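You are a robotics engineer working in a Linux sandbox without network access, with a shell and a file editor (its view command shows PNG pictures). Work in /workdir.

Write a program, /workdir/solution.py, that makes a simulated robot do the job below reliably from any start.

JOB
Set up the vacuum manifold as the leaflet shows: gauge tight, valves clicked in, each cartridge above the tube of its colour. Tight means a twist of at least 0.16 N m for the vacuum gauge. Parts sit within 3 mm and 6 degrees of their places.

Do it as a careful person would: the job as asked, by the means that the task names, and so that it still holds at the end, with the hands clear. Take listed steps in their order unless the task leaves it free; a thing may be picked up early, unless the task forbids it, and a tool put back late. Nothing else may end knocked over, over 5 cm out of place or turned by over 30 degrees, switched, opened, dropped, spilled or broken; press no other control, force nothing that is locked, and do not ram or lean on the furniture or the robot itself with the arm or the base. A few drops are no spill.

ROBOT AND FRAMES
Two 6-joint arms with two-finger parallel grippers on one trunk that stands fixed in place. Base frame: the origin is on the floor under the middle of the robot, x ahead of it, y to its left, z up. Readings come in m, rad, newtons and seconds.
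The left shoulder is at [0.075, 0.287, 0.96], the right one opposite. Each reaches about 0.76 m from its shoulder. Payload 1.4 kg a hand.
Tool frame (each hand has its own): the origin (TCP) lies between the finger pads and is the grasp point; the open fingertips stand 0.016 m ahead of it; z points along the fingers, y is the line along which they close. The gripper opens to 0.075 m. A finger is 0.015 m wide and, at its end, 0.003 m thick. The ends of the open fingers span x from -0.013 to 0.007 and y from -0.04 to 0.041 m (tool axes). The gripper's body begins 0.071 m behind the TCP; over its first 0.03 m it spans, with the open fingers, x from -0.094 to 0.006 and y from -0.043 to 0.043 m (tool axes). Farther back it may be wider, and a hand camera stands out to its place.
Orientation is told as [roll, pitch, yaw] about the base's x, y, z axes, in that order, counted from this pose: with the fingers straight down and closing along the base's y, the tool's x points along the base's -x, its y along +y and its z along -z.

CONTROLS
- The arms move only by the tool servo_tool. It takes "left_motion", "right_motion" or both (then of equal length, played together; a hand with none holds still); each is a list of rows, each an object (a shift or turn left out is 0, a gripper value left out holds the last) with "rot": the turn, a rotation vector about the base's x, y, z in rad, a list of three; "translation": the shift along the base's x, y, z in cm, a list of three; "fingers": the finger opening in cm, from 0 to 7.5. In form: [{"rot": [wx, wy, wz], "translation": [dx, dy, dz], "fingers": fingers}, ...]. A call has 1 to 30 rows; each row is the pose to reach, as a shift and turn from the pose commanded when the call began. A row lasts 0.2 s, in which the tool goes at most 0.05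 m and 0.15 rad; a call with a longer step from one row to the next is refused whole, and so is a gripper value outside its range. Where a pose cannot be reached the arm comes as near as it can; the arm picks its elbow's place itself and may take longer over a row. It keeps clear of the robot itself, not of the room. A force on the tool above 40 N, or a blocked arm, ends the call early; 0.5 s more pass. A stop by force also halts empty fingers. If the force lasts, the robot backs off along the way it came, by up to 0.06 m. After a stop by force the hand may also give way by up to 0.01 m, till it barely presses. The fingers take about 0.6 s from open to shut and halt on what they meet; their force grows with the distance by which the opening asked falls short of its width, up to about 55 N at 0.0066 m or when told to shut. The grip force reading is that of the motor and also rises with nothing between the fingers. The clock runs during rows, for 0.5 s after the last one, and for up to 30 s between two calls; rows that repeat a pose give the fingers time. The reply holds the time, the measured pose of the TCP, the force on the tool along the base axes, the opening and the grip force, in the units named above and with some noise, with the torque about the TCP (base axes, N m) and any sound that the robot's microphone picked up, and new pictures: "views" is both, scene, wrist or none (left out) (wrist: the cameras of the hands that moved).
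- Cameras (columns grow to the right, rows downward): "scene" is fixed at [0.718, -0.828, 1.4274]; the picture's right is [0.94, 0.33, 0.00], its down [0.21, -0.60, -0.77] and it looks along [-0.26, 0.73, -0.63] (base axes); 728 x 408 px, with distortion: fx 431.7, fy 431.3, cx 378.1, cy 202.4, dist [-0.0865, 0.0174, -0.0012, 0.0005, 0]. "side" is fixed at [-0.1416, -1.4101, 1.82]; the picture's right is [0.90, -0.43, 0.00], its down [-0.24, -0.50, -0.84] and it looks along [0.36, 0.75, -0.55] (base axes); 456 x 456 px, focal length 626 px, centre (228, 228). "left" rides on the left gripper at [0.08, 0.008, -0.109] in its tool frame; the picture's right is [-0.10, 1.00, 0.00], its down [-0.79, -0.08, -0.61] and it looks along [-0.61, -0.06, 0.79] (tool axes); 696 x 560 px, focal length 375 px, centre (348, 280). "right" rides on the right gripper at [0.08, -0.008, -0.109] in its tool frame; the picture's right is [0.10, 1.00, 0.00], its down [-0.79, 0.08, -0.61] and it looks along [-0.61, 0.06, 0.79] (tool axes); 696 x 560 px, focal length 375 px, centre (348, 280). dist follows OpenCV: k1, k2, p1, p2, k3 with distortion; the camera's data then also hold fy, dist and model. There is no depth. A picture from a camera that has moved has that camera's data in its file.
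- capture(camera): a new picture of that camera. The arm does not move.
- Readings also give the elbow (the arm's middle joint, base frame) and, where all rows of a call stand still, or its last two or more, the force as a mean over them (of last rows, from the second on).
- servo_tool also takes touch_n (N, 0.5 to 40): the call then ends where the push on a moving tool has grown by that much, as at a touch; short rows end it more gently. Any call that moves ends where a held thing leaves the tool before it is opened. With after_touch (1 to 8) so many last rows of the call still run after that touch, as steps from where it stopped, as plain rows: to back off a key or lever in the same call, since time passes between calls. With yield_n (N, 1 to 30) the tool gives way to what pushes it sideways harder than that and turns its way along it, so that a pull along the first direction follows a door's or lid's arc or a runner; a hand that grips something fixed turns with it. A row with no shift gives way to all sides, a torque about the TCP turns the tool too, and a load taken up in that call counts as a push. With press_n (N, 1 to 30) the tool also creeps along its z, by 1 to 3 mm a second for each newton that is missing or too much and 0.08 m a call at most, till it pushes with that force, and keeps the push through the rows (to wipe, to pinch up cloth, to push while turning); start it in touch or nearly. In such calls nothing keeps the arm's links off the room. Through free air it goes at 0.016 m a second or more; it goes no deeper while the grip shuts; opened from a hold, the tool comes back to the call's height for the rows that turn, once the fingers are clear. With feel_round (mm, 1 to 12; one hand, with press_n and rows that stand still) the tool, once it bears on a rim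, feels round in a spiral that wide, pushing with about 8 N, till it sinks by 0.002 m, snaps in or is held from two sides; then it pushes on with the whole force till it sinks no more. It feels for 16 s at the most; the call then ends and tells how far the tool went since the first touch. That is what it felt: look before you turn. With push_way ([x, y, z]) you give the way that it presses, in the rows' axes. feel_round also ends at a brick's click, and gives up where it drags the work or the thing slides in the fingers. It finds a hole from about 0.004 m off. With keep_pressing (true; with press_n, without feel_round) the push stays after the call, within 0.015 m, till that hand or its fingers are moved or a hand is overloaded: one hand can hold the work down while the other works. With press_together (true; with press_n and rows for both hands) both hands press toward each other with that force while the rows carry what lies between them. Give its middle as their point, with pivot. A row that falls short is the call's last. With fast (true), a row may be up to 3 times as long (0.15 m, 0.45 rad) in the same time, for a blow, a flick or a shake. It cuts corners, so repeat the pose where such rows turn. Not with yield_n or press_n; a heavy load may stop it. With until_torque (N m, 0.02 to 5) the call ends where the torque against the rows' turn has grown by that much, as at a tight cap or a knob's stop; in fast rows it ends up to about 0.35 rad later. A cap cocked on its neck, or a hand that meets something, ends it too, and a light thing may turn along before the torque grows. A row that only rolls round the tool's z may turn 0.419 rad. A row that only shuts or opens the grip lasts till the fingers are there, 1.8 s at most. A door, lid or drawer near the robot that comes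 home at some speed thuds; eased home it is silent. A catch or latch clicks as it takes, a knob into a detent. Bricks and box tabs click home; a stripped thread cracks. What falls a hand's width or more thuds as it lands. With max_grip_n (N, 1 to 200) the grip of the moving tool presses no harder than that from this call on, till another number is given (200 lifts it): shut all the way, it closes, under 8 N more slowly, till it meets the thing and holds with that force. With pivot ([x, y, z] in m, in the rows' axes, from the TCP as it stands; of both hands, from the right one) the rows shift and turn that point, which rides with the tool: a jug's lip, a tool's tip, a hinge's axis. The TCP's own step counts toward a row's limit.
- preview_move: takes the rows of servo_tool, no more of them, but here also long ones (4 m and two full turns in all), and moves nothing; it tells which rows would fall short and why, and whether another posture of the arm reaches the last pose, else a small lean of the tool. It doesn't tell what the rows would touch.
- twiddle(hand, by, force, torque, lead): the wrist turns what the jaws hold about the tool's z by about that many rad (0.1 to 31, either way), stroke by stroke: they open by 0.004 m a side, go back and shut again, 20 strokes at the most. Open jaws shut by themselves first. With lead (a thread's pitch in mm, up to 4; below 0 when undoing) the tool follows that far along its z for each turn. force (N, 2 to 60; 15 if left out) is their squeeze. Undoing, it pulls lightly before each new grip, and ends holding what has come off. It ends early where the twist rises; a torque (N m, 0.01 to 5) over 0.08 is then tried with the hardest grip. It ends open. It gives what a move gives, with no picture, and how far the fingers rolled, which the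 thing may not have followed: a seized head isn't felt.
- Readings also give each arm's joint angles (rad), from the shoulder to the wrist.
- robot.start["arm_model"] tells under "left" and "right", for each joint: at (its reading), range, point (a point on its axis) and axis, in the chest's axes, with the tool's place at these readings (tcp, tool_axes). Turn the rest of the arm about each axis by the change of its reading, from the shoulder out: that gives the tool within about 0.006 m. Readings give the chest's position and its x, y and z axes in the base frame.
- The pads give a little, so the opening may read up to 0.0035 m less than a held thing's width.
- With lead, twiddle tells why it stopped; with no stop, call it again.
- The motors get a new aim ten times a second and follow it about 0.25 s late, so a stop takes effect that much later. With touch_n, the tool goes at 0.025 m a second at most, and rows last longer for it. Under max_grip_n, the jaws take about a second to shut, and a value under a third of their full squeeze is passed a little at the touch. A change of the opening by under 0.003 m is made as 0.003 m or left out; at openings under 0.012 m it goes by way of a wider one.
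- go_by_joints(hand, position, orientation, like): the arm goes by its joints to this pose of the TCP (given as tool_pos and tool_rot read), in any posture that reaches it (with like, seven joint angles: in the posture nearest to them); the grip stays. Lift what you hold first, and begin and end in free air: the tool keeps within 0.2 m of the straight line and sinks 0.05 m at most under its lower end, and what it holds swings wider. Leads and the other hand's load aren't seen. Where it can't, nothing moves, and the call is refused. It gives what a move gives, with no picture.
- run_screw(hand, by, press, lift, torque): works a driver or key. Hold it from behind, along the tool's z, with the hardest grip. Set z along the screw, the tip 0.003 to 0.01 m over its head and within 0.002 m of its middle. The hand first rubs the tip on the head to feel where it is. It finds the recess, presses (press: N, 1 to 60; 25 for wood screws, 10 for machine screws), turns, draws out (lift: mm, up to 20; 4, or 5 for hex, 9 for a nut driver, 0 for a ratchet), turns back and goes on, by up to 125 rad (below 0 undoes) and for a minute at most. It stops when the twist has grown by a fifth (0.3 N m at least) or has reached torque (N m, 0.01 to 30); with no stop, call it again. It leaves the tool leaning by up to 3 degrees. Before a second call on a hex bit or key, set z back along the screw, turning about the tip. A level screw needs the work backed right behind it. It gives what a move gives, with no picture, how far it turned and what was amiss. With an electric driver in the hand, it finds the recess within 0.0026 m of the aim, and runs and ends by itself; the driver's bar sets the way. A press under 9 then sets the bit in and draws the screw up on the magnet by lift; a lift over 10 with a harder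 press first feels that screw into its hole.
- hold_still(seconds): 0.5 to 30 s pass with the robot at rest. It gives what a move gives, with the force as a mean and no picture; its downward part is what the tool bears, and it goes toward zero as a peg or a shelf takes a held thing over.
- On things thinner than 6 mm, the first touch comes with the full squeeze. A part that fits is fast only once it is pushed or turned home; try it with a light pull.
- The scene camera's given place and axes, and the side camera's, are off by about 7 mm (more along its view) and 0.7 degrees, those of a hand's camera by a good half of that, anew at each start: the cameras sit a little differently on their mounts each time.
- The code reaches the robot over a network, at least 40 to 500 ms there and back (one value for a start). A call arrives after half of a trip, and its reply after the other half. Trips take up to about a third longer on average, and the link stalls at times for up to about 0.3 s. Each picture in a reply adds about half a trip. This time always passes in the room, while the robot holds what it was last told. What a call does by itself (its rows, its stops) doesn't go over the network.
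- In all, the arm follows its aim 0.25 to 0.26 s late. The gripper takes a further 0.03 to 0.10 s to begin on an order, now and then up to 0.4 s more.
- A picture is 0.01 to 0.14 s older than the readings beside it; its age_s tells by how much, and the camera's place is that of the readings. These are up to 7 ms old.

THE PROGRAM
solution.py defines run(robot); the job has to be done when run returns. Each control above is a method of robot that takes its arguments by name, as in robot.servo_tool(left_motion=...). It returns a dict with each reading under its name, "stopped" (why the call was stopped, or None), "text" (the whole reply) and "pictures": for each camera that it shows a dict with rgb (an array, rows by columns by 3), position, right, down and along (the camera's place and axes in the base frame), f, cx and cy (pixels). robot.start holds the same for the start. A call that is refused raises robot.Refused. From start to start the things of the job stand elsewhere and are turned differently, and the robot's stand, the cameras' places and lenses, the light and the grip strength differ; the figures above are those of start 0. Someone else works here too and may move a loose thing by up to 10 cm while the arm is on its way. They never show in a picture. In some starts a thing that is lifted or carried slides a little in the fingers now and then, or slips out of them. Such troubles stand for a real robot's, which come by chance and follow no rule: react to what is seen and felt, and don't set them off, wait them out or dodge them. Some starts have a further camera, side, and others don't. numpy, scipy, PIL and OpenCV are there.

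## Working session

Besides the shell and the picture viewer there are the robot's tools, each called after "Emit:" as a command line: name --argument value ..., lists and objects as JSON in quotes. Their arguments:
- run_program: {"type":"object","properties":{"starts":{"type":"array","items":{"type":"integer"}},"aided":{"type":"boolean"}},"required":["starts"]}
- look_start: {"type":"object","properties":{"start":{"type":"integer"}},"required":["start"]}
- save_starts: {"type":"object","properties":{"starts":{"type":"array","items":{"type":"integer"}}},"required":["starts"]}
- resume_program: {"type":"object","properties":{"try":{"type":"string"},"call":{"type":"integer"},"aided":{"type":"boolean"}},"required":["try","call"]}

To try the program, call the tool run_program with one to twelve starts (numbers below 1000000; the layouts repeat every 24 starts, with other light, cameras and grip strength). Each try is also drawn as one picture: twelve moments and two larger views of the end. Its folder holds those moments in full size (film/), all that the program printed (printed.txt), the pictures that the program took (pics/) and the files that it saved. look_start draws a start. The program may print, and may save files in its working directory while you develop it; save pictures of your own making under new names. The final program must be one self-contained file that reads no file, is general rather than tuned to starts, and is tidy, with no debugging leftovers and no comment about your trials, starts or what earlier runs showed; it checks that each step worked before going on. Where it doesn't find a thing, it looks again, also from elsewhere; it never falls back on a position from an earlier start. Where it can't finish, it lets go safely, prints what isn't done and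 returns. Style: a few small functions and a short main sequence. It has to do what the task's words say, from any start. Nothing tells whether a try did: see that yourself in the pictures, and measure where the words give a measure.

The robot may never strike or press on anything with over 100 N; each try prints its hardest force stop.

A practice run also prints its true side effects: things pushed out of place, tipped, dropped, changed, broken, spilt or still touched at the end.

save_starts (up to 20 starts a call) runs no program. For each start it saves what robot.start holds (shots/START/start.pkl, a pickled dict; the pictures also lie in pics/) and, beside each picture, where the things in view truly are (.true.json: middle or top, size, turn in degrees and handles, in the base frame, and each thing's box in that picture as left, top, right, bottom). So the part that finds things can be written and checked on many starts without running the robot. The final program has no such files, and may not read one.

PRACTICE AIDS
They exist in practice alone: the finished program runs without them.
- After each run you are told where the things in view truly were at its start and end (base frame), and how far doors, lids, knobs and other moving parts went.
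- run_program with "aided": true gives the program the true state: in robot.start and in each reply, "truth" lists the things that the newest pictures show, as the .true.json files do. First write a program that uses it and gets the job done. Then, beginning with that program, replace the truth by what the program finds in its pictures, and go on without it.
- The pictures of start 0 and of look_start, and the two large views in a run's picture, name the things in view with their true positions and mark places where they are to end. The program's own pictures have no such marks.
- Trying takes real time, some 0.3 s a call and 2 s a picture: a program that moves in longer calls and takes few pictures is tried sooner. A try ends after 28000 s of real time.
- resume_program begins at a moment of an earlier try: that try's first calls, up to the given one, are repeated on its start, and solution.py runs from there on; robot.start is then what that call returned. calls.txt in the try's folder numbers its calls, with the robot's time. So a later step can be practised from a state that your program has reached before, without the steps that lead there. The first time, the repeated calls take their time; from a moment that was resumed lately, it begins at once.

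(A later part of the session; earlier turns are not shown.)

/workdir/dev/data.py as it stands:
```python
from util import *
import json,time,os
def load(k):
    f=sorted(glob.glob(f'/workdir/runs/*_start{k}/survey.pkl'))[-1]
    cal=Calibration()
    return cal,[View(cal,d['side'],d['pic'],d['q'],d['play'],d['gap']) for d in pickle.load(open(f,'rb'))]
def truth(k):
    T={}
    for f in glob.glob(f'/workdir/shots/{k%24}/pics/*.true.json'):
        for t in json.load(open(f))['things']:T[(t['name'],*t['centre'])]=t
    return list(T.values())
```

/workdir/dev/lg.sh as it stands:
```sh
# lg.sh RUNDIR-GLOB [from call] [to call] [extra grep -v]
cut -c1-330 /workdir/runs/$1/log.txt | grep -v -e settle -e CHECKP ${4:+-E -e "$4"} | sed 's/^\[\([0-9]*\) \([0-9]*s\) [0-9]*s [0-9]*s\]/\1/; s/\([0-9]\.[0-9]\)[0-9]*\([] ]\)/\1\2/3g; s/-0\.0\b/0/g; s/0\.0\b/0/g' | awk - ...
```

```bash
cd /workdir; cat src/h_bench.py src/g_grasp.py src/f_room.py src/e_arms.py
```

```text
# ---------------------------------------------------------------- the bench

PARK = np.array([-0.6, 0.1, 1.8, 1.4, 1.5, 0.0])
SURVEY = np.array([[-0.1, 0.2, 1.8, 0.6, 2.0, -1.4], [-0.3, 0.4, 1.3, 1.4, 1.5, -0.9], [-0.4, 0.2, 1.8, 1.4, 1.4, -0.5],
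                   [-0.4, 0.4, 1.5, 1.1, 1.4, 1.2], [-0.3, 0.0, 2.0, 0.8, 1.3, 1.3], [0.4, -0.1, 2.2, 1.1, 2.2, -1.2],
                   [0.3, 0.6, 1.2, 1.4, 1.7, -0.4], [0.8, 0.4, 1.5, 1.3, 1.8, -0.3], [0.8, 0.6, 1.2, 1.3, 2.2, -1.5],
                   [0.9, 0.6, 1.2, 0.8, 1.8, -1.3], [0.7, 0.2, 1.9, 0.5, 1.2, 1.5], [0.5, 0.6, 1.2, 1.1, 0.9, 1.4]])
SLIPS = [(turn(y=angle), shift(z=along * MM)) for angle in (0, -0.15, 0.15, -0.3, 0.3, -0.5, 0.5) for along in (0, -7, 7)]


class Bench:
    """The two arms and what they know of the things on the table."""

    def __init__(self, robot):
        self.calibration, self.random = Calibration(), np.random.default_rng(0)
        self.arms = [Arm(robot, side, self.calibration) for side in SIGN]
        self.kit = [Thing(shape, np.eye(4)) for shape in KIT]
        self.surveys, self.surveying, self.home = 0, False, None
        for thing in self.kit:
            thing.lose()

    @property
    def things(self):
        return [thing for thing in self.kit if not thing.root.lost]

    def other(self, arm):
        return self.arms[arm is self.arms[0]]

    def loose(self, shape):
        if things := [thing for thing in self.things if thing.shape is shape and not thing.holder]:
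            return things
        raise Astray(f"no {shape.name} is to be seen")

    def room(self, arm, *postures, squeeze=0.0):
        """The room for an arm, with the other one where it is or in the given postures."""
        other, things = self.other(arm), self.kit + [UNSEEN] if self.surveying else self.things
        body = [piece for posture in postures or [other.posture] for piece in other.body(posture, other.gap)]
        return Room(arm, FURNITURE + [thing for thing in things if thing is not arm.held], body, squeeze)

    def swing(self, arm, posture):
        """Swings an arm to a posture if there is a free way; tells whether there was."""
        way = [] if norm(posture - arm.posture) < 0.03 else self.room(arm).route(posture)
        if way:
            arm.follow(way)
        return way is not None

    def travel(self, arm, posture):
        """Swings an arm to a posture; the other one makes way if it has to."""
        other = self.other(arm)
        for moves in [], [(other, PARK)], [(arm, PARK), (other, PARK)]:
            if all(self.swing(*move) for move in moves + [(arm, posture)]):
                return
        raise NoWay(f"the {arm.side} arm finds no free way")

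    def look(self, arm):
        view, other = arm.look(), self.other(arm)
        view.blockers = other.body(other.posture, other.gap)
        return view

    def observe(self, arm, points, postures=(), across=None, but=()):
        """Takes an arm to where its camera sees the points well, clear of the other arm's coming postures."""
        room, mount, other = self.room(arm, *postures), self.calibration.mount(arm.side), self.other(arm)
        blockers = other.body(other.posture, other.gap) + [thing for thing in self.things if thing not in but]
        postures = [arm.posture] + [arm.solve(camera @ inv(mount)) for camera in cameras_on(points.mean(0), self.random)]
        ways, good = [], [(np.inf, PARK)]
        for posture in (posture for posture in postures if posture is not None and arm.leeway(posture).min() > 0.05):
            camera = arm.tool(posture) @ mount
            (x, y, z), ray = apply(inv(camera), points).T, unit(points.mean(0) - camera[:3, 3])
            framed = (np.abs(x) < 0.8 * z) & (0.15 * z < -y) & (-y < 0.65 * z)
            cost = 8 * abs(z.mean()) + 8 * (1 - framed.mean()) + 2 * (ray[2] + 0.5) ** 2 + 0.4 * norm(posture - arm.posture) ** 0.25
            ways.append((cost + (0 if across is None else 2 * (unit(ray[:2]) @ unit(across[:2])) ** 2), posture, camera))
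        for cost, posture, camera in itertools.takewhile(lambda way: way[0] < good[0][0] + 0.1, sorted(ways, key=COST)):
            if room.gaps(posture, arm.gap).min() > 10 * MM:
                cost += 5 * np.any([thing.hides(camera[:3, 3], points) for thing in blockers], axis=0).mean()
                good = sorted(good + [(cost, posture)], key=COST)
        for _, posture in good[:3] + good[-1:]:
            if self.swing(arm, posture):
                break

    def refit(self, arm, views, things, reaches=(12, 8, 5, 3, 2, 1.5)):
        """Fits things, and what the arm holds, to views of which the first is that arm's own."""
        if part := arm.held:
            part.holder, things = views[0], things + [part]
        adjust(views, things, reaches, self.things, slack=3)
        if part and part.match < 0.55:
            for guess in [twist @ part.local @ along for twist, along in SLIPS]:
                way = alternative(views, part, guess, self.things)
                if way.match > part.match + 0.05 and way.seen > 0.6 * part.seen:
                    part.local, part.match = way.local, way.match
            adjust(views, things, reaches[2:], self.things, slack=3)
        for thing in things:
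            if thing.shape is VALVE and not thing.mounted:
                check_ends(views, thing, self.things)
        if part:
            part.holder = arm
        arm.residue = views[0].residue

    def assembly(self, thing):
        """A thing and all that is mounted on it, ready to be fitted as one."""
        parts = [part for part in self.things if part is not thing and part.root is thing]
        for part in parts:
            part.doubt = SNUG
        thing.doubt = UPRIGHT
        return [thing] + parts

    def survey(self):
        """Views all over the table, each time from other places, and of where missing things were last."""
        views, self.surveying = [], True
        for arm in (arm for arm in self.arms if not arm.held):
            with suppress(NoWay):
                self.travel(self.other(arm), PARK)
            postures = SURVEY + self.random.normal(0, 0.12 * bool(self.surveys), SURVEY.shape)
            for posture in postures[::-SIGN[arm.side]]:
                with suppress(NoWay):
                    if arm.leeway(posture).min() > -0.02 and self.room(arm).gaps(posture, OPEN).min() > 10 * MM:
                        self.travel(arm, posture)
                        views.append(self.look(arm))
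            for thing in [thing for thing in self.kit if thing.lost and thing.centre[2] > TABLE][:2]:
                with suppress(NoWay):
                    self.observe(arm, thing.centre + 0.06 * circle(8))
                    views.append(self.look(arm))
        self.surveys, self.surveying = self.surveys + 1, False
        return views


def cameras_on(target, random):
    """Camera poses all round a point, which have it in the clear part of their picture."""
    for bearing, dip, roll, distance in random.uniform((0, 0.15, 0, 0.17), (2 * np.pi, 1.3, 2 * np.pi, 0.45), (4000, 4)):
        ray = np.array([np.cos(bearing) * np.cos(dip), np.sin(bearing) * np.cos(dip), -np.sin(dip)])
        yield frame(UP, ray, target - distance * ray) @ turn(z=roll) @ turn(x=-0.36)


def best_match(parts):
    """How well an assembly is borne out: by its base or, in the glass tank's stead, by the rack or the cover."""
    return max(part.match for part in parts if part is parts[0] or part.shape in (RACK, COVER) and part.seen > 50)


def confirmed(views, thing, things):
    """Whether the views still show a thing, or the cover on it, about where it was."""
    face = next((other for other in things if other.holder is thing and other.shape is COVER), thing)
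    others = [other for other in things if other is not face]
    again = fitted(views, Thing(face.shape, face.pose, freedom(face.shape)), others)
    if again.match < 0.5 and face is not thing:
        ways = lying(views, COVER, [other for other in others if other.root is not thing], BENCH, face.pose[2, 3], UPRIGHT, 3)
        again = max([again] + [way for way in ways if way.pose[:3, 0] @ face.pose[:3, 0] > 0], key=lambda way: way.match)
    if again.match > 0.5:
        thing.local = again.pose @ inv(face.pose) @ thing.pose
    return again.match > 0.5


def take_stock(bench):
    """Looks the table over and finds anew each loose thing that is missing or has moved."""
    views = bench.survey()
    for found in calibrate(views) if not bench.things else ():
        bench.kit[KIT.index(found.shape)] = found
    for shape in dict.fromkeys(KIT):
        loose = sorted((thing for thing in bench.kit if thing.shape is shape and not thing.holder), key=lambda thing: not thing.lost)
        if missing := [thing for thing in loose if thing.lost or not confirmed(views, thing, bench.things)]:
            others = [thing for thing in bench.things if thing.root not in missing]
            for thing, found in zip(missing, search(views, shape, others, [thing.pose for thing in missing])):
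                log("found", shape.name, found.match, found.centre, found.pose[2, 2], (found.centre - thing.centre) * (thing.centre[2] > TABLE) / MM)
                thing.local, thing.lost = found.local, False
    log("stock", len(views), "missing", [thing.shape.name for thing in bench.kit if thing.lost], stock=views)


# ---------------------------------------------------------------- planning grips

BACK, SAFE = 45 * MM, 3.5
Hold = namedtuple("Hold", "cost grip point width")
Station = namedtuple("Station", "cost tool opening part short")
Plan = namedtuple("Plan", "cost room part hold pick put")
COST = itemgetter(0)
ASKEW = sorted(((yaw / 18) ** 2 + (roll / 12) ** 2, np.radians(yaw), np.radians(roll))
               for yaw in (0, -14, 14, -28, 28, -45, 45) for roll in (0, -8, 8, -16, 16, -24, 24, -32, 32))


def holds(shape):
    """The ways to hold a shape: how awkward, the tool's pose in its axes, the point and the width held."""
    def ways(points, turns, leans, width, depth, cost=0.0):
        return [Hold(cost + (lean / 70) ** 2, shift(*point) @ way @ turn(y=np.radians(lean)) @ DOWN @ shift(MM, 0, -depth * MM),
                     point, width * MM) for point in np.array(points) * MM for way in turns for lean in leans]

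    upright, level = range(-40, 41, 10), [np.eye(4)]
    along, across = [np.eye(4), turn(z=np.pi)], [turn(z=np.pi / 2), turn(z=-np.pi / 2)]
    if shape is TANK:
        return ways([(0, y, 88) for y in (-43.5, 43.5)], along, upright, 8, 2)
    if shape is RACK:
        return ways([(x, 0, 80) for x in (-95, 95)], across, upright, 10, 4)
    if shape is COVER:
        return [hold for x in range(-60, 61, 20) for hold in ways([(x, 0, 43)], along, upright, 26, 9.5, (x / 30) ** 2)]
    if shape is GAUGE:
        return ways([(0, 0, 22)], level, range(-50, 51, 10), 35.6, 7)
    if shape in TUBES:
        return ways([(0, 0, 68)], level, range(-50, 51, 10), 16, 6) + ways([(0, 0, 60)], level, (-65, -90, 90), 16, 9, 2)
    leans = -55, -65, -75, -90, -105, -120, -130, 55, 70, 90, 110, 130
    if shape is VALVE:
        endwise = [turn(x=np.pi / 2), turn(x=-np.pi / 2)]
        return (ways([(0, 0, 21)], level, leans, 14, 9) + ways([(0, 0, 24)], level, upright, 14, 9)
                + ways([(0, y, 15.5) for y in (-5, 5)], endwise, range(-120, -59, 15), 31, 9, 6))
    return [hold for z, cost in ((26, 0), (40, 0.5), (58, 1.5)) for hold in ways([(0, 0, z)], level, leans, 14, 9, cost)]


def spins(shape, pose):
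    """The turns about its own axis that make no difference to a shape in that pose."""
    if shape in (TANK, RACK, COVER):
        return [pose @ turn(z=spin) for spin in (0, np.pi)[:1 + (shape is RACK)]]
    if pose[2, 2] > 0.9:
        return [pose @ turn(z=spin) for spin in np.arange(24) * np.pi / 12]
    return [frame(way * UP, pose[:3, 2], pose[:3, 3]) for way in (1, -1)]


def pinches(shape, pose, hold, askew):
    """Tool poses for a hold, easiest first. A loose part may be taken askew: the closing fingers set it straight."""
    floor = pose[2, 3] + 35 * MM if shape is COVER else TABLE - 0.5 * MM
    tips = np.array([(x, y * (hold.width / 2 + 2.2 * MM), 16 * MM) for x in (-4 * MM, 6 * MM) for y in (1, -1)])
    starts = [(spun, spun @ hold.grip, shift(*apply(spun, hold.point))) for spun in spins(shape, pose)]
    for cost, yaw, roll in askew:
        for spun, tool, pivot in starts:
            tool = pivot @ turn(z=yaw) @ turn(*roll * unit(np.cross(tool[:3, 1], UP))) @ inv(pivot) @ tool
            short = max(floor - apply(tool, tips)[:, 2].min(), 0) / max(-tool[2, 2], 0.01)
            if tool[2, 2] < 0.3 and short < 5.2 * MM:
                yield Station(cost, tool @ shift(z=-short), hold.width / np.cos(yaw) + 20 * MM * abs(np.tan(yaw)), spun, short)


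def strain(arm, tool, rise):
    """How near a grip at this tool pose takes the arm to its stops, to full stretch or to a grip that has failed."""
    postures = []
    for pose in tool, shift(z=rise) @ tool, tool @ shift(z=-BACK):
        postures.append(arm.solve(pose))
        if postures[-1] is None:
            return np.inf
    leeway = np.min([arm.leeway(posture) for posture in postures], axis=0)
    repeats = [np.exp(-(norm((tool - old)[:3, 3]) / 0.03) ** 2 - (norm(tool[:3, :3] - old[:3, :3]) / 0.5) ** 2) for old in arm.failed]
    stretch = (0.4 / (leeway[2] + 0.08)) ** 4
    return np.sum((0.15 / leeway) ** 2) + 0.1 * np.sum((postures[0][4:] - (np.pi / 2, 0)) ** 2) + stretch + 4 * sum(repeats)


def crowding(room, tool, opening, rise):
    """How near the arm comes to other things there; small lying parts may be nudged."""
    least = np.array([-3 * MM if thing.shape in SLIM and thing.pose[2, 2] < 0.9 else 0.3 * MM for thing in room.things])
    gaps = np.inf
    for pose in tool, tool @ shift(z=-BACK / 2), tool @ shift(z=-BACK), shift(z=rise / 2) @ tool, shift(z=rise) @ tool:
        posture = room.arm.solve(pose)
        if posture is None or ((gaps := np.minimum(gaps, room.gaps(posture, opening))) < least).any():
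            return np.inf
    return 2 * np.sum(np.maximum(1 - gaps[1:] / (6 * MM), 0) ** 2)


def station(room, shape, pose, hold, limit, askew=ASKEW[:1]):
    """The easiest way, below a limit of cost, for an arm to have a part at that pose in that hold; or None."""
    rise, best = rise_from(room.things, pose), None
    ways = itertools.takewhile(lambda way: way.cost < limit, pinches(shape, pose, hold, askew))
    for way in ways:
        cost = way.cost + strain(room.arm, way.tool, rise)
        for spare, aside in (14, 0), (7, 0), (12, 4), (12, -4):
            if cost + abs(aside) / 4 < limit:
                tool, opening = way.tool @ shift(y=aside * MM), way.opening + spare * MM
                total = cost + abs(aside) / 4 + crowding(room, tool, opening, rise)
                if total < limit:
                    limit, best = total - 0.2, way._replace(cost=total, tool=tool, opening=opening)
    return best


def rise_from(things, pose):
    """How far a part has to go up from a pose to be free of what it stands in."""
< truncated lines 268-270 >
..., :2]).all()]
    return max(25 * MM, max(tops, default=0) + 15 * MM - pose[2, 3])


def picks(bench, parts, limit, choice=None):
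    """Plans without an end: how each arm can take up each of the parts in each hold. The easiest come first."""
    plans = []
    for room, part in itertools.product([bench.room(arm, PARK) for arm in bench.arms], parts):
        lying = [way for way in ASKEW if abs(way[1]) < 0.6] if part.pose[2, 2] < 0.9 else ASKEW[:1]
        for hold in choice or holds(part.shape):
            if pick := station(room, part.shape, part.pose, hold, limit - hold.cost, ASKEW if part.shape is COVER else lying):
                hold = hold._replace(grip=hold.grip @ shift(z=-pick.short))
                plans.append(Plan(hold.cost + pick.cost, room, part, hold, pick, None))
    return sorted(plans, key=COST)


def safest(plans):
    least = min((plan.pick.cost for plan in plans), default=0)
    return [plan for plan in plans if plan.pick.cost < least + SAFE]


def finish(plans, goal, limit):
    """The easiest of these plans that also brings the part to the goal, or None."""
    best = None
    for plan in plans:
        if plan.cost < limit and (put := station(plan.room, plan.part.shape, goal, plan.hold, limit - plan.cost)):
            limit = plan.cost + put.cost
            best = plan._replace(cost=limit, put=put)
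    return best


# ---------------------------------------------------------------- free room

FURNITURE = [Thing(Shape().box((100, 1200), (-1200, 1200), (0, 736)), np.eye(4)),
             Thing(Shape().box((-200, 130), (-350, 350), (0, 1015)).box((-200, 178), (-600, 600), (0, 875)), np.eye(4)),
             Thing(Shape().box((450, 800), (-900, -590), (0, 950)), np.eye(4))]
UNSEEN = Thing(Shape().box((250, 800), (-560, 560), (0, 855)), np.eye(4))


class Room:
    """What stands in one arm's way; squeeze is how far the arm may brush into the outlines of things."""

    def __init__(self, arm, things, other_arm, squeeze):
        self.arm, self.things = arm, things + other_arm
        self.spare = np.r_[np.full(len(things), -squeeze), np.full(len(other_arm), 30 * MM)]
        self.boxes = np.array([extent(apply(thing.pose, list(itertools.product(*thing.shape.bounds.T)))) for thing in self.things])

    def gaps(self, posture, gap, load=None):
        """The arm's distance from each of the things, up to 15 mm; load is what it holds."""
        body, gaps, reach = self.arm.body(posture, gap), np.full(len(self.things), 15 * MM), 15 * MM + self.spare
        if load:
            body.append(Thing(load.shape, body[2].pose @ load.local))
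        for piece in body:
            points = apply(piece.pose, piece.shape.skin)
            low, high = extent(points)
            for k in np.flatnonzero(np.maximum(low - self.boxes[:, 1], self.boxes[:, 0] - high).max(1) < reach):
                gaps[k] = min(gaps[k], self.things[k].distance(points, reach[k]).min() - self.spare[k])
        return gaps

    def route(self, goal):
        """Postures that lead freely to the goal, a short way through some random ones; or None."""
        arm, random = self.arm, np.random.default_rng(0)
        gaps = partial(self.gaps, gap=max(arm.gap, arm.opening), load=arm.held)
        ends, levers = np.array([arm.posture, goal]), np.array([0.5, 0.5, 0.4, 0.25, 0.2, 0.12])
        needs = np.array([gaps(end) - 2 * MM for end in ends])
        if (needs[1][self.spare > 0] < 0).any():
            return None

        def free(posture):
            need = (needs + 0.1 * norm((posture - ends) * levers, axis=1)[:, None]).min(0).clip(max=13 * MM)
            return (gaps(posture) > need).all()

        def open_way(a, b):
            count = int(np.abs((b - a) * levers).sum() / (20 * MM)) + 2
            return all(free(a + part * (b - a)) for part in random.permutation(np.arange(1, count) / count))

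        lifted = (arm.solve(shift(z=height) @ arm.tool(end)) for end in ends for height in (0.03, 0.06, 0.09, 0.12, 0.16))
        raised = (np.r_[end[0], q, end[4:]] for end in ends for q in ((0.1, 1.8, 1.4), (0.3, 1.5, 1.3), (0.2, 1.5, 0.8)))
        midway = (blend(*map(arm.tool, ends), part) for part in np.linspace(0, 1, 5))
        high = (arm.solve(shift(z=height - pose[2, 3]) @ pose) for pose in midway for height in (0.95, 1.02, 1.09))
        nodes, known = [*ends, *(node for node in (*lifted, *raised, *high) if node is not None and free(node))], {}
        for spread in 0, 0.03, 0.05, 0.08, 0.12:
            for part in random.uniform(-0.2, 1.2, 40 if spread else 0).clip(0, 1):
                node = ends[0] + part * (ends[1] - ends[0]) + spread * (random.normal(size=6) * 0.6 - (0, 0.8, 0.5, 0, 0, 0)) / levers
                if arm.leeway(node).min() > 0.05 and free(node):
                    nodes.append(node)
            lengths = cdist(*[np.array(nodes) * levers] * 2) + 0.01
            for _ in range(400):
                for edge in (edge for edge in known if not known[edge]):
                    lengths[edge] = lengths[edge[::-1]] = np.inf
                before, way = dijkstra(lengths, indices=1, return_predecessors=True)[1], [0]
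                while before[way[-1]] >= 0:
                    way.append(before[way[-1]])
                for edge in zip(way, way[1:]):
                    known[edge] = known.get(edge) or open_way(nodes[edge[0]], nodes[edge[1]])
                    if not known[edge]:
                        break
                else:
                    if way[-1] == 1:
                        return [nodes[k] for k in way[1:]]
                    break
        return None


def extent(points):
    return points.min(0), points.max(0)


# ---------------------------------------------------------------- arms

OPEN = 0.075
DITHER = np.array([0.5, 1, -1, 1, 1, 1])
WEIGHTS = {RACK: 2.0, COVER: 3.3, GAUGE: 0.6}
MOST_LAG, MOST_TURN_LAG = 0.135, 0.43


class Trouble(Exception):
    """A step didn't go as it should."""


class NoWay(Trouble):
    """The arm can't do it from where it is, or with the grip that it has."""


class Astray(Trouble):
    """Something isn't where it was thought to be."""


class Arm:
    """One arm. Its aim and its readings q are motor angles; a posture is the joints' true angles."""

    def __init__(self, robot, side, calibration):
        self.robot, self.side, self.calibration = robot, side, calibration
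        self.aim, self.opening, self.held, self.failed = joint_readings(side, robot.start), OPEN, None, []
        self.residue, self.droop, self.bias, self.heard = np.zeros(6), np.zeros(6), np.zeros(6), ""
        self.read(robot.start)

    def read(self, reply):
        self.reply, self.q, self.gap = reply, joint_readings(self.side, reply), reply[self.side + "_finger_gap"]
        self.play = np.clip((self.aim - self.q) / 0.002, -1, 1)
        self.terms = error_terms(self.side, self.q, self.play)

    @property
    def error(self):
        return self.calibration.error(self.side, self.terms) + self.residue

    @property
    def posture(self):
        return self.q + self.error

    @property
    def pose(self):
        return self.tool(self.posture)

    def tool(self, posture):
        return self.calibration.stand() @ forward(self.side, posture)

    def solve(self, pose):
        """The posture for a tool pose, or None where it is out of reach."""
        posture = inverse(self.side, inv(self.calibration.stand()) @ pose)
        return posture if posture is not None and self.leeway(posture).min() > 0 else None

    def reach(self, pose):
        if (posture := self.solve(pose)) is None:
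            raise NoWay(f"the {self.side} arm can't reach that far")
        return posture

    def leeway(self, posture):
        """How far each motor is from its stops."""
        q = posture - self.error
        return np.minimum(q - LOWER, UPPER - q) - 0.02

    def give(self, posture, force, point):
        """How far the motors have to be aimed beyond a posture to push with a force at a point of the tool."""
        return torques(self.side, posture, force, apply(self.tool(posture), point)) / STIFFNESS

    def aim_for(self, posture, push=None):
        """The aim at which the arm bears its load in a posture, and pushes with a force at a point."""
        self.bias = self.droop + (self.give(posture, *push) if push else 0)
        if self.held:
            middle = apply(self.held.local, self.held.shape.bounds.mean(0))
            self.bias = self.bias + self.give(posture, WEIGHTS.get(self.held.shape, 0) * UP, middle)
        return posture - self.calibration.error(self.side, error_terms(self.side, posture, np.zeros(6))) - self.residue + self.bias

    def body(self, posture, gap):
        frames = self.calibration.stand() @ np.array(links(self.side, posture))
        things = [Thing(FINGERS[s], frames[6] @ shift(y=s * gap / 2)) for s in (1, -1)]
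        return things + [Thing(shape, frames[link]) for link, shape in LINKS.items()]

    def play_rows(self, aims, look=False, **options):
        """Runs the motors through a list of aims, a row each."""
        for first in range(0, len(aims), 30):
            start, part = forward(self.side, self.aim), np.clip(aims[first:first + 30], LOWER, UPPER)
            rows = [{"translation": (100 * (T - start)[:3, 3]).tolist(), "rot": rotvec(T @ inv(start)).tolist(),
                     "fingers": 100 * self.opening} for T in (forward(self.side, aim) for aim in part)]
            try:
                reply = self.robot.servo_tool(views="wrist" if look else "none", **{self.side + "_motion": rows}, **options)
            except self.robot.Refused as refusal:
                raise NoWay(str(refusal)) from refusal
            self.aim, short = part[-1], "out of reach" in reply["text"]
            self.heard += reply["text"]
            self.read(reply)
            if reply["stopped"] or short:
                self.relax()
            if (part := self.held) and self.gap < 3 * MM:
                part.lose()
                part.local, self.held, self.opening = shift(*part.centre[:2]) @ resting(part.shape), None, 20 * MM
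                raise Astray(f"the {part.shape.name} has slipped out of the hand")
            if reply["stopped"]:
                raise Astray(f"the {self.side} arm was stopped: {reply['stopped']}")
            if short:
                raise NoWay(f"the {self.side} arm can't go there")

    def relax(self):
        """Aims the motors at where they are, after a call that didn't end as it was told."""
        self.aim, self.droop, self.bias = self.q, np.zeros(6), np.zeros(6)
        position, orientation, like = (self.reply[self.side + name] for name in ("_tool_pos", "_tool_rot", "_joint angles"))
        with suppress(self.robot.Refused):
            self.read(self.robot.go_by_joints(hand=self.side, position=list(position), orientation=list(orientation), like=list(like)))

    def follow(self, postures):
        """Swings through postures that have free room between them."""
        self.droop = self.residue = np.zeros(6)
        self.play_rows(paced(self.side, [self.aim] + [self.aim_for(posture) for posture in postures]))

    def glide(self, *poses, calm=True, push=None, step=8 * MM):
        """Moves the tool along straight lines. A fading shiver at the end frees the joints from their friction."""
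        path = []
        for A, B in zip([self.tool(self.aim - self.bias + self.error), *poses], poses):
            count = int(max(norm((B - A)[:3, 3]), 0.06 * norm(rotvec(B @ inv(A)))) / step) + 1
            path += [self.reach(blend(A, B, (k + 1) / count)) for k in range(count)]
        aims = spaced(self.side, [self.aim] + [self.aim_for(posture, push) for posture in path], 32 * MM)
        if calm:
            swings = np.r_[np.full(len(aims), 0.01), np.linspace(0.016, 0.005, 10), 0]
            aims = [aims[min(k, len(aims) - 1)] + DITHER * swing * (-1) ** k for k, swing in enumerate(swings)]
        self.play_rows(aims)

    def settle(self, pose, within=2 * MM):
        """Brings the tool to a pose in free air, and learns how the arm droops there."""
        for _ in range(3):
            self.glide(pose)
            log("  settle", (self.pose - pose)[:3, 3] / MM)
            if norm((self.pose - pose)[:3, 3]) < within:
                return
            self.droop = self.droop + 0.5 * (self.reach(pose) - self.posture)
        if norm((self.pose - pose)[:3, 3]) > 6 * MM:
            self.relax()
            raise Trouble(f"something holds the {self.side} arm back")

    def strength(self, pose, point):
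        """The greatest force with which a point of the tool can press down there."""
        posture = self.reach(pose)
        for force in range(34, 0, -1):
            aim = posture + self.give(posture, -force * UP, point)
            lag = inv(pose) @ self.tool(aim)
            if norm(lag[:3, 3]) < MOST_LAG and norm(rotvec(lag)) < MOST_TURN_LAG and self.leeway(aim).min() > 0:
                return force
        return 0

    def press(self, point, force):
        """Presses straight down with a point of the tool, and eases off again."""
        posture, ramp = self.posture, np.linspace(2, min(force, self.strength(self.pose, point)), int(force / 3) + 2)
        aims = [self.aim_for(posture, (-newtons * UP, point)) for newtons in np.r_[ramp, ramp[-1], ramp[-1], ramp[::-1], 2]]
        log("  press", ramp[-1])
        self.play_rows(spaced(self.side, [self.aim] + aims, 32 * MM))

    def grip(self, opening, force=200):
        self.opening = min(opening, OPEN)
        self.play_rows([self.aim] * (2 if opening else 4), max_grip_n=force)

    def look(self):
        self.play_rows([self.aim], look=True)
        view = View(self.calibration, self.side, self.reply["pictures"][self.side], self.q, self.play, self.gap)
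        view.residue = self.residue
        view.update()
        return view


def row_counts(side, path, step):
    """How many rows it takes to get to each of the aims of a path."""
    poses = [forward(side, q) for q in path]
    return np.cumsum([0] + [max(norm((B - A)[:3, 3]), 0.27 * norm(rotvec(B @ inv(A))), 1e-9) / step
                            for A, B in zip(poses, poses[1:])])


def spaced(side, path, step):
    """The aims after the first, with more between those that lie too far apart."""
    counts = np.ceil(np.diff(row_counts(side, path, step))).astype(int)
    return [q for a, b, count in zip(path, path[1:], counts) for q in np.linspace(a, b, count + 1)[1:]]


def paced(side, corners):
    """Aims along the corners, a row apart, with a gentle start and end."""
    path = np.vstack([corners[0]] + [np.linspace(a, b, 13)[1:] for a, b in zip(corners, corners[1:])])
    rows = row_counts(side, path, 35 * MM)
    pace = np.minimum(1, 0.35 * np.minimum(count := np.arange(1, np.ceil(rows[-1]) + 3), count[::-1]))
    return np.column_stack([np.interp(np.cumsum(pace) / pace.sum() * rows[-1], rows, joint) for joint in path.T])
```

```bash
cd /workdir; bash dev/lg.sh 040_start17 180 360 "lowered" | cut -c1-260 | head -120
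```

```text
180 line up 0.76 (0.78) [0.6 -1.2 0.5] [-0.1 -0.5 0] vs plan [0.5 -0.1 -0.3]
192 seated green tube True 0.42 112 [-0.813 0.3 0.5] [0.7 0.4 0]
192 plan blue tube right 0.42 [0 0 68] 0.18 0.097
194 spot 0.84 73 [1 -1.1 -0] [0 -0 0.6]
197 grip 15 [-0.424 -0.739 -0.5]
199 in hand 15 0.88 94 [0.305 0.4 -0.3] [-0.3 1.3 0.3]
204 line up 0.86 (0.71) [1.4 0 1.7] [0.3 -1.6 0.1] vs plan [0.6 0.4 0]
215 seated blue tube True 0.47 103 [-0.343 -0.1 0.4] [0.1 0.3 -0]
215 plan purple tube right 0.55 [0 0 68] 0.082 0.18
217 spot 0.76 67 [2.4 -2 -0] [-0 0 1.1]
220 grip 15 [0.4 -1.3 0.3]
222 in hand 15 0.75 86 [3.1 0.2 0.6] [-0.1 1.8 0]
226 line up 0.81 (0.74) [-0.529 -0.1 0.8] [0.1 -1.2 0.1] vs plan [1.2 0.2 -0.5]
236 seated purple tube True 0.43 95 [0.467 0.2 0.2] [-0.1 -0.4 0]
236 plan cover left 3.03 [0 0 43] 0.02 2.62
238 spot 0.81 437 [0.257 0.9 0] [0 0 0.3]
241 grip 26 [-0.838 0.342 -0.4]
243 in hand 26 0.79 477 [-2.9 -0 -0.3] [0.2 -0.3 0.6]
249 line up 0.82 (0.69 0.63) [-3.5 -2.5 0.4] [-0.1 0.6 -0.1] vs plan [0.3 -0.8 -0.4]
254 line up 0.81 (0.67 0.6) [-0.9 -0.9 0.1] [-0.1 0.1 0.1] vs plan [0.5 -1.5 -0.4]
266 seated cover True 0.85 820 [0.556 0.8 0.4] [0.1 -0.2 -0.1]
266 plan gauge left 0.65 [0 0 22] 0.33 0.12
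268 spot 0.88 159 [-1.9 0.3 -0] [0 0 0]
271 grip 35 [0.126 0.056 -0.5]
273 in hand 35 0.66 187 [-1.1 0.2 -0.1] [0.2 -2.3 -0.4]
279 line up 0.77 (0.67) [1.7 -1.9 -1.1] [-0.2 2.5 -0] vs plan [-0.2 2.1 0.6]
287 stroke 17 6
291    heard: thud
299 twist 0 [0.02 0.01] [0 0] 0 [-0.7 -0.8 0.7]
306 seated gauge False 0.16 156 [-0.094 0.7 0] [-0.5 0.6 0]
306 TROUBLE Astray the gauge doesn't sit at its place @ check_seat<mount<assemble<persist
351 stock 22 missing (gauge)
351 TROUBLE Astray no gauge is to be seen @ loose<fetch<mount<assemble<persist
```

```bash
cd /workdir; bash dev/lg.sh 040_start17 279 352 "xxxx" | cut -c1-300 | head -60; sed -n 280,307p runs/040_start17/calls.txt | cut -c1-250; ls runs/040_start17 | head -80 | tr '\n' ' '; cat dev/fv.py
```

```text
279 line up 0.77 (0.67) [1.7 -1.9 -1.1] [-0.2 2.5 -0] vs plan [-0.2 2.1 0.6]
283   lowered 6.3 False [-0.3 -1.4 7.7] [0 0 0]
284   lowered 6.3 True [-1.8 0.9 3.2] [0.4 0.4 -0.1]
285   lowered 6.3 False [0.1 1.6 2.8] [-0.2 0.4 0.2]
287 stroke 17 6
291    heard: thud
299 twist 0 [0.02 0.01] [0 0] 0 [-0.7 -0.8 0.7]
306 seated gauge False 0.16 156 [-0.094 0.7 0] [-0.5 0.6 0]
306 TROUBLE Astray the gauge doesn't sit at its place @ check_seat<mount<assemble<persist
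351 stock 22 missing (gauge)
351 TROUBLE Astray no gauge is to be seen @ loose<fetch<mount<assemble<persist
280 787.1 s servo_tool
281 790.3 s servo_tool
282 793.6 s servo_tool
283 796.8 s servo_tool
284 800.1 s servo_tool
285 803.8 s servo_tool
286 810.2 s servo_tool
287 814.3 s servo_tool
288 821.3 s servo_tool
289 828.1 s servo_tool
290 831.5 s servo_tool
291 833.0 s servo_tool
292 837.2 s servo_tool
293 839.9 s servo_tool
294 842.5 s servo_tool
295 843.7 s servo_tool
296 848.0 s servo_tool
297 851.2 s servo_tool
298 853.9 s servo_tool
299 856.3 s servo_tool
300 857.9 s servo_tool
301 860.0 s servo_tool
302 861.0 s servo_tool
303 862.2 s servo_tool
304 864.2 s servo_tool
305 865.3 s servo_tool
306 866.6 s servo_tool
307 872.3 s servo_tool
calls.txt ck0050.pkl ck0122.pkl ck0147.pkl ck0168.pkl ck0192.pkl ck0215.pkl ck0236.pkl ck0266.pkl ck0351.pkl ck0399.pkl ck0452.pkl ck0503.pkl ck0554.pkl ck0605.pkl ck0656.pkl ck0708.pkl ck0758.pkl ck0806.pkl ck0858.pkl film film.png fit0052.pkl fit0057.pkl fit0062.pkl fit0066.pkl fit0077.pkl fit0079.pkl fit0081.pkl fit0086.pkl fit0088.pkl fit0094.pkl fit0099.pkl fit0101.pkl fit0108.pkl fit0122.pkl fit0124.pkl fit0129.pkl fit0135.pkl fit0147.pkl fit0149.pkl fit0154.pkl fit0159.pkl fit0168.pkl fit0170.pkl fit0175.pkl fit0180.pkl fit0192.pkl fit0194.pkl fit0199.pkl fit0204.pkl fit0215.pkl fit0217.pkl fit0222.pkl fit0226.pkl fit0236.pkl fit0238.pkl fit0243.pkl fit0249.pkl fit0254.pkl fit0266.pkl fit0268.pkl fit0273.pkl fit0279.pkl fit0306.pkl fit0861.pkl fit0913.pkl fit0961.pkl fit1005.pkl fit1054.pkl fit1102.pkl fit1151.pkl fit1206.pkl fit1255.pkl fit1266.pkl fit1320.pkl fit1371.pkl fit1428.pkl log.txt o0052.jpg """fv.py cols width run:call:... -> full pictures with all things overlaid"""
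from data import *
core.log=lambda *a,**k:0
ims=[]
for a in sys.argv[3:]:
    r,*cs=a.split(':')
    for c in cs:
        b,arm,views,things,tr=undump(glob.glob('/workdir/runs/%s/fit%04d.pkl'%(r,int(c)))[0])
        b.refit(arm,views,things)
        for v in views:
            if arm.held:arm.held.holder=views[0]
            w=int(sys.argv[2]);i=overlay(v,b.things,box=(0,0,696,560),s=w/696,gain=1.4);cv2.putText(i,c,(3,14),0,.5,(0,255,255));ims.append(i)
save(ims,int(sys.argv[1]))
```

```bash
cd /workdir/dev; OMP_NUM_THREADS=1 python3 fv.py 2 696 040_start17:279:306; ls ../runs/040_start17/film; cat lg.sh
```

```text
00_0s.png
01_88s.png
02_188s.png
03_400s.png
04_769s.png
05_1073s.png
06_1474s.png
07_1818s.png
08_2517s.png
09_3435s.png
10_3818s.png
11_4320s.png
# lg.sh RUNDIR-GLOB [from call] [to call] [extra grep -v]
cut -c1-330 /workdir/runs/$1/log.txt | grep -v -e settle -e CHECKP ${4:+-E -e "$4"} | sed 's/^\[\([0-9]*\) \([0-9]*s\) [0-9]*s [0-9]*s\]/\1/; s/\([0-9]\.[0-9]\)[0-9]*\([] ]\)/\1\2/3g; s/-0\.0\b/0/g; s/0\.0\b/0/g' | awk -v a=${2:-0} -v b=${3:-99999} '$1>=a && $1<=b'
```

View /workdir/v/a.png

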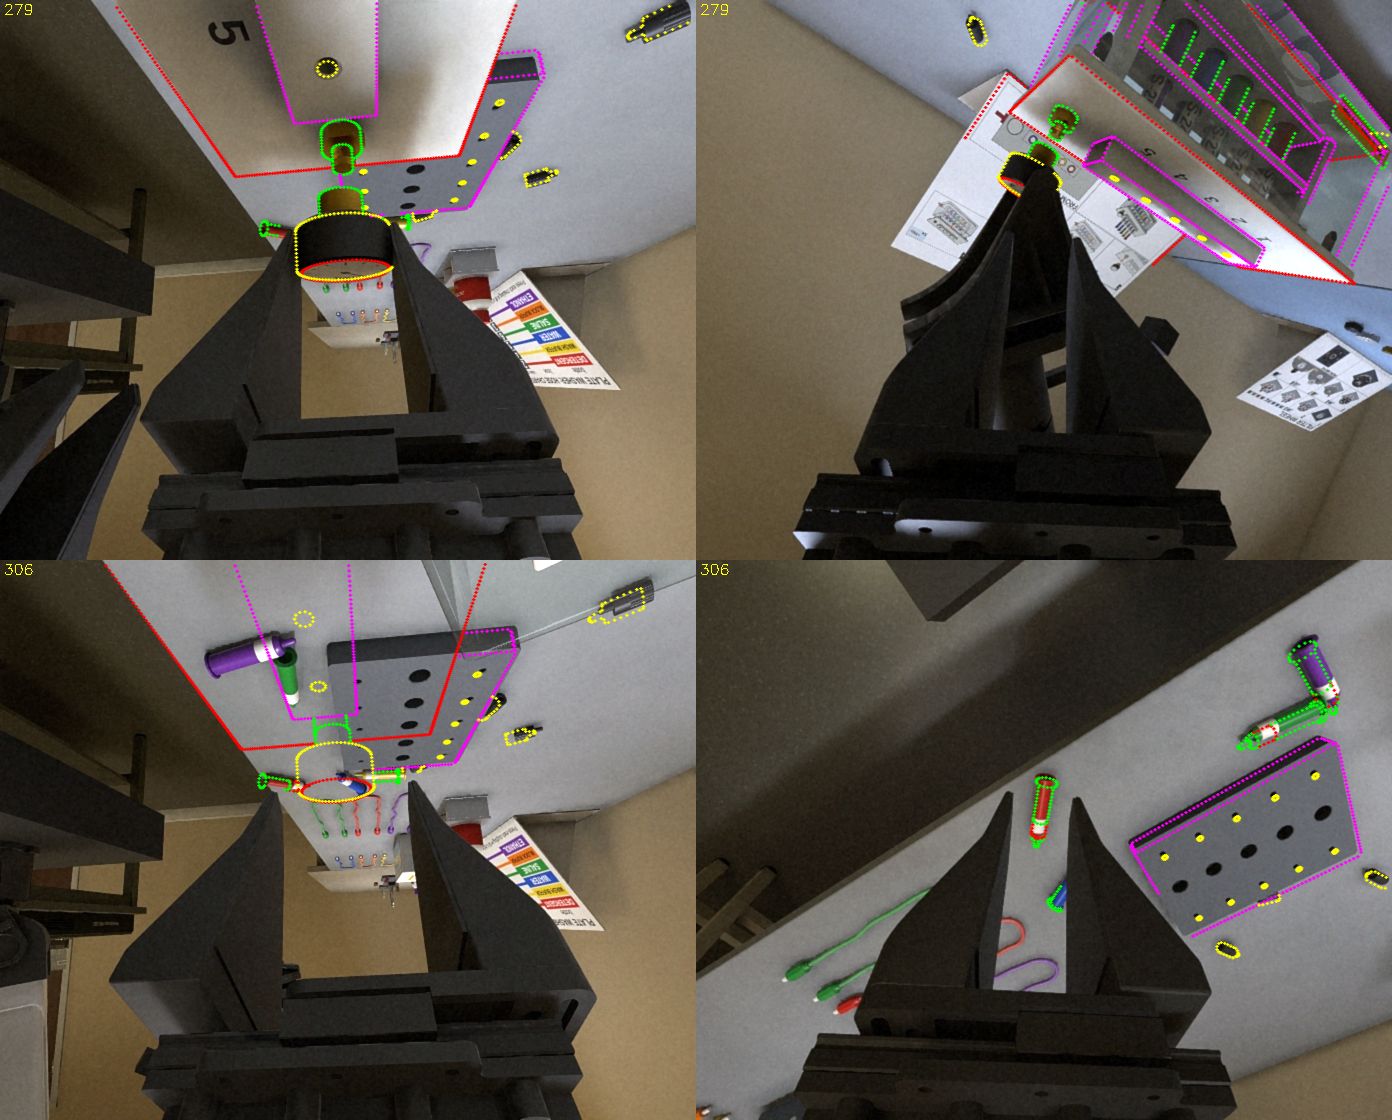

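```bash
cd /workdir; python3 -c "
import cv2,numpy as np
a=[cv2.imread('runs/040_start17/film/'+f) for f in ('04_769s.png','05_1073s.png')]
print(a[0].shape)
cv2.imwrite('v/a.png',np.vstack(a))"; grep -E "^\[(28[5-9]|29[0-9]) " runs/040_start17/log.txt | cut -c1-300; cat dev/harness.py
```

```text
(400, 640, 3)
[285 803s 1416s 132s]   lowered 6.3 False [0.1 1.6 2.8] [-0.213 0.406 0.23]
[287 814s 1438s 133s] stroke 17 6
[291 833s 1461s 134s]    heard: thud
[299 856s 1480s 134s] twist 0 [0.02 0.01] [0.03 0.03] 0 [-0.721 -0.8 0.751]
from data import *
import traceback
class Proxy:
    def __init__(s,robot):s._r=robot;s.last=robot.start;s.n=0;s.start=robot.start;s.Refused=robot.Refused
    def __getattr__(s,name):
        f=getattr(s._r,name)
        def call(**k):
            r=f(**k);s.n+=1;s.last=r if 't' in r else s.last
            if r.get('stopped'):log('STOP',r['stopped'])
            for l in r['text'].split('\n'):
                if l.startswith('heard'):log('  ',l)
            return r
        return call
def which(robot):
    p=np.r_[robot.start['left_tool_pos'],robot.start['right_tool_pos']]
    return min(range(24),key=lambda k:norm(p-np.r_[(d:=pickle.load(open(f'/workdir/shots/{k}/start.pkl','rb')))['left_tool_pos'],d['right_tool_pos']]))
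def stocked(robot,k):
    cal,B=undump(f'/workdir/dev/x{k}.pkl')
    b=Bench(robot);b.calibration.values=cal.values;b.surveys=1
    for t in B:
        i=next(i for i,o in enumerate(b.kit) if o.shape is t.shape and o.lost);b.kit[i]=t
    return b
T0=time.time();CUR={}
def fmt(x):
    if isinstance(x,np.ndarray):return '['+' '.join('%g'%v for v in np.round(x,3 if np.abs(x).max()<1 else 1))+']'
    if isinstance(x,(list,tuple)):return '('+' '.join(map(fmt,x))+')'
    return '%g'%round(float(x),3 if abs(x)<.1 else 2) if isinstance(x,(float,np.floating)) else str(x)
def log(*a,views=None,things=None,stock=None,trouble=None):
    r=CUR['robot'];b=CUR['bench']
    line=' '.join(map(fmt,('[%d %ds %ds %ds]'%(r.n,getattr(r,'last',{}).get('t',0),time.time()-T0,time.process_time()),*a)))
    if trouble:line+=' @ '+'<'.join(f.name for f in traceback.extract_tb(trouble.__traceback__)[::-1])
    open('log.txt','a').write(line+'\n')
    if views:
        ims=[overlay(v,things,s=620,others=b.things,pad=25) for v in views];cv2.imwrite('o%04d.jpg'%r.n,mont(ims,2))
    if stock:
        cv2.imwrite('stock%04d.jpg'%r.n,ortho(stock,b.things,box=(.78,.2,.58,-.6),g=.0015))
core.log=log
def keep(name,*extra):
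    b,r=CUR['bench'],CUR['robot'];dump((b,r.n),'ck%04d.pkl'%r.n);log('CHECKPOINT',name,*extra)
core.keep=keep
def begin(robot,ck=None,stock=False):
    """fresh start (with stored stock), or a resumed one"""
    t=robot.start.get('t',-1);robot=Proxy(robot)
    if ck:b,robot.n=undump(glob.glob('/workdir/runs/%s_*/ck%s.pkl'%tuple(ck.split('/')))[0],robot)
    elif t==0:b=stocked(robot,which(robot)) if stock else Bench(robot)
    else:
        for f in sorted(glob.glob('/workdir/runs/*/ck*.pkl'),reverse=True):
            try:b,n=undump(f,robot)
            except Exception:continue
            if min(abs(a.reply['t']-t) for a in b.arms)<1e-6 and all(norm(np.subtract(a.reply[a.side+'_tool_pos'],robot.start[a.side+'_tool_pos']))<.004 for a in b.arms):break
        else:raise Exception('no checkpoint')
        robot.n=n;print('from',f)
    for a in b.arms:a.__dict__.setdefault('failed',[])
    CUR.update(bench=b,robot=robot);cv2.setNumThreads(1)
    return b
_refit=Bench.refit
def refit(b,arm,views,things,*a,**k):
    if CUR.get('record',1):dump((b,arm,views,things,CUR['robot'].last.get('truth')),'fit%04d.pkl'%CUR['robot'].n)
    return _refit(b,arm,views,things,*a,**k)
Bench.refit=refit
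_survey=Bench.survey
def survey(b):
    v=_survey(b)
    if CUR.get('record',1):dump((b,v),'sv%04d.pkl'%CUR['robot'].n)
    return v
Bench.survey=survey
def tru(name,near=None,cam='scene'):
    r=CUR['robot'];T=[t for t in r.capture(camera=cam).get('truth',[]) if name in t['name']]
    if near is not None:T=sorted(T,key=lambda t:norm(t['centre']-near))[:1]
    return [(t['centre'],t['yaw'],t['tilt']) for t in T]
def brief(r):
    return ' | '.join(l for l in r['text'].split('\n') if not any(k in l for k in('joint angles','elbow','chest','tool_rot','tool_pos')))
```

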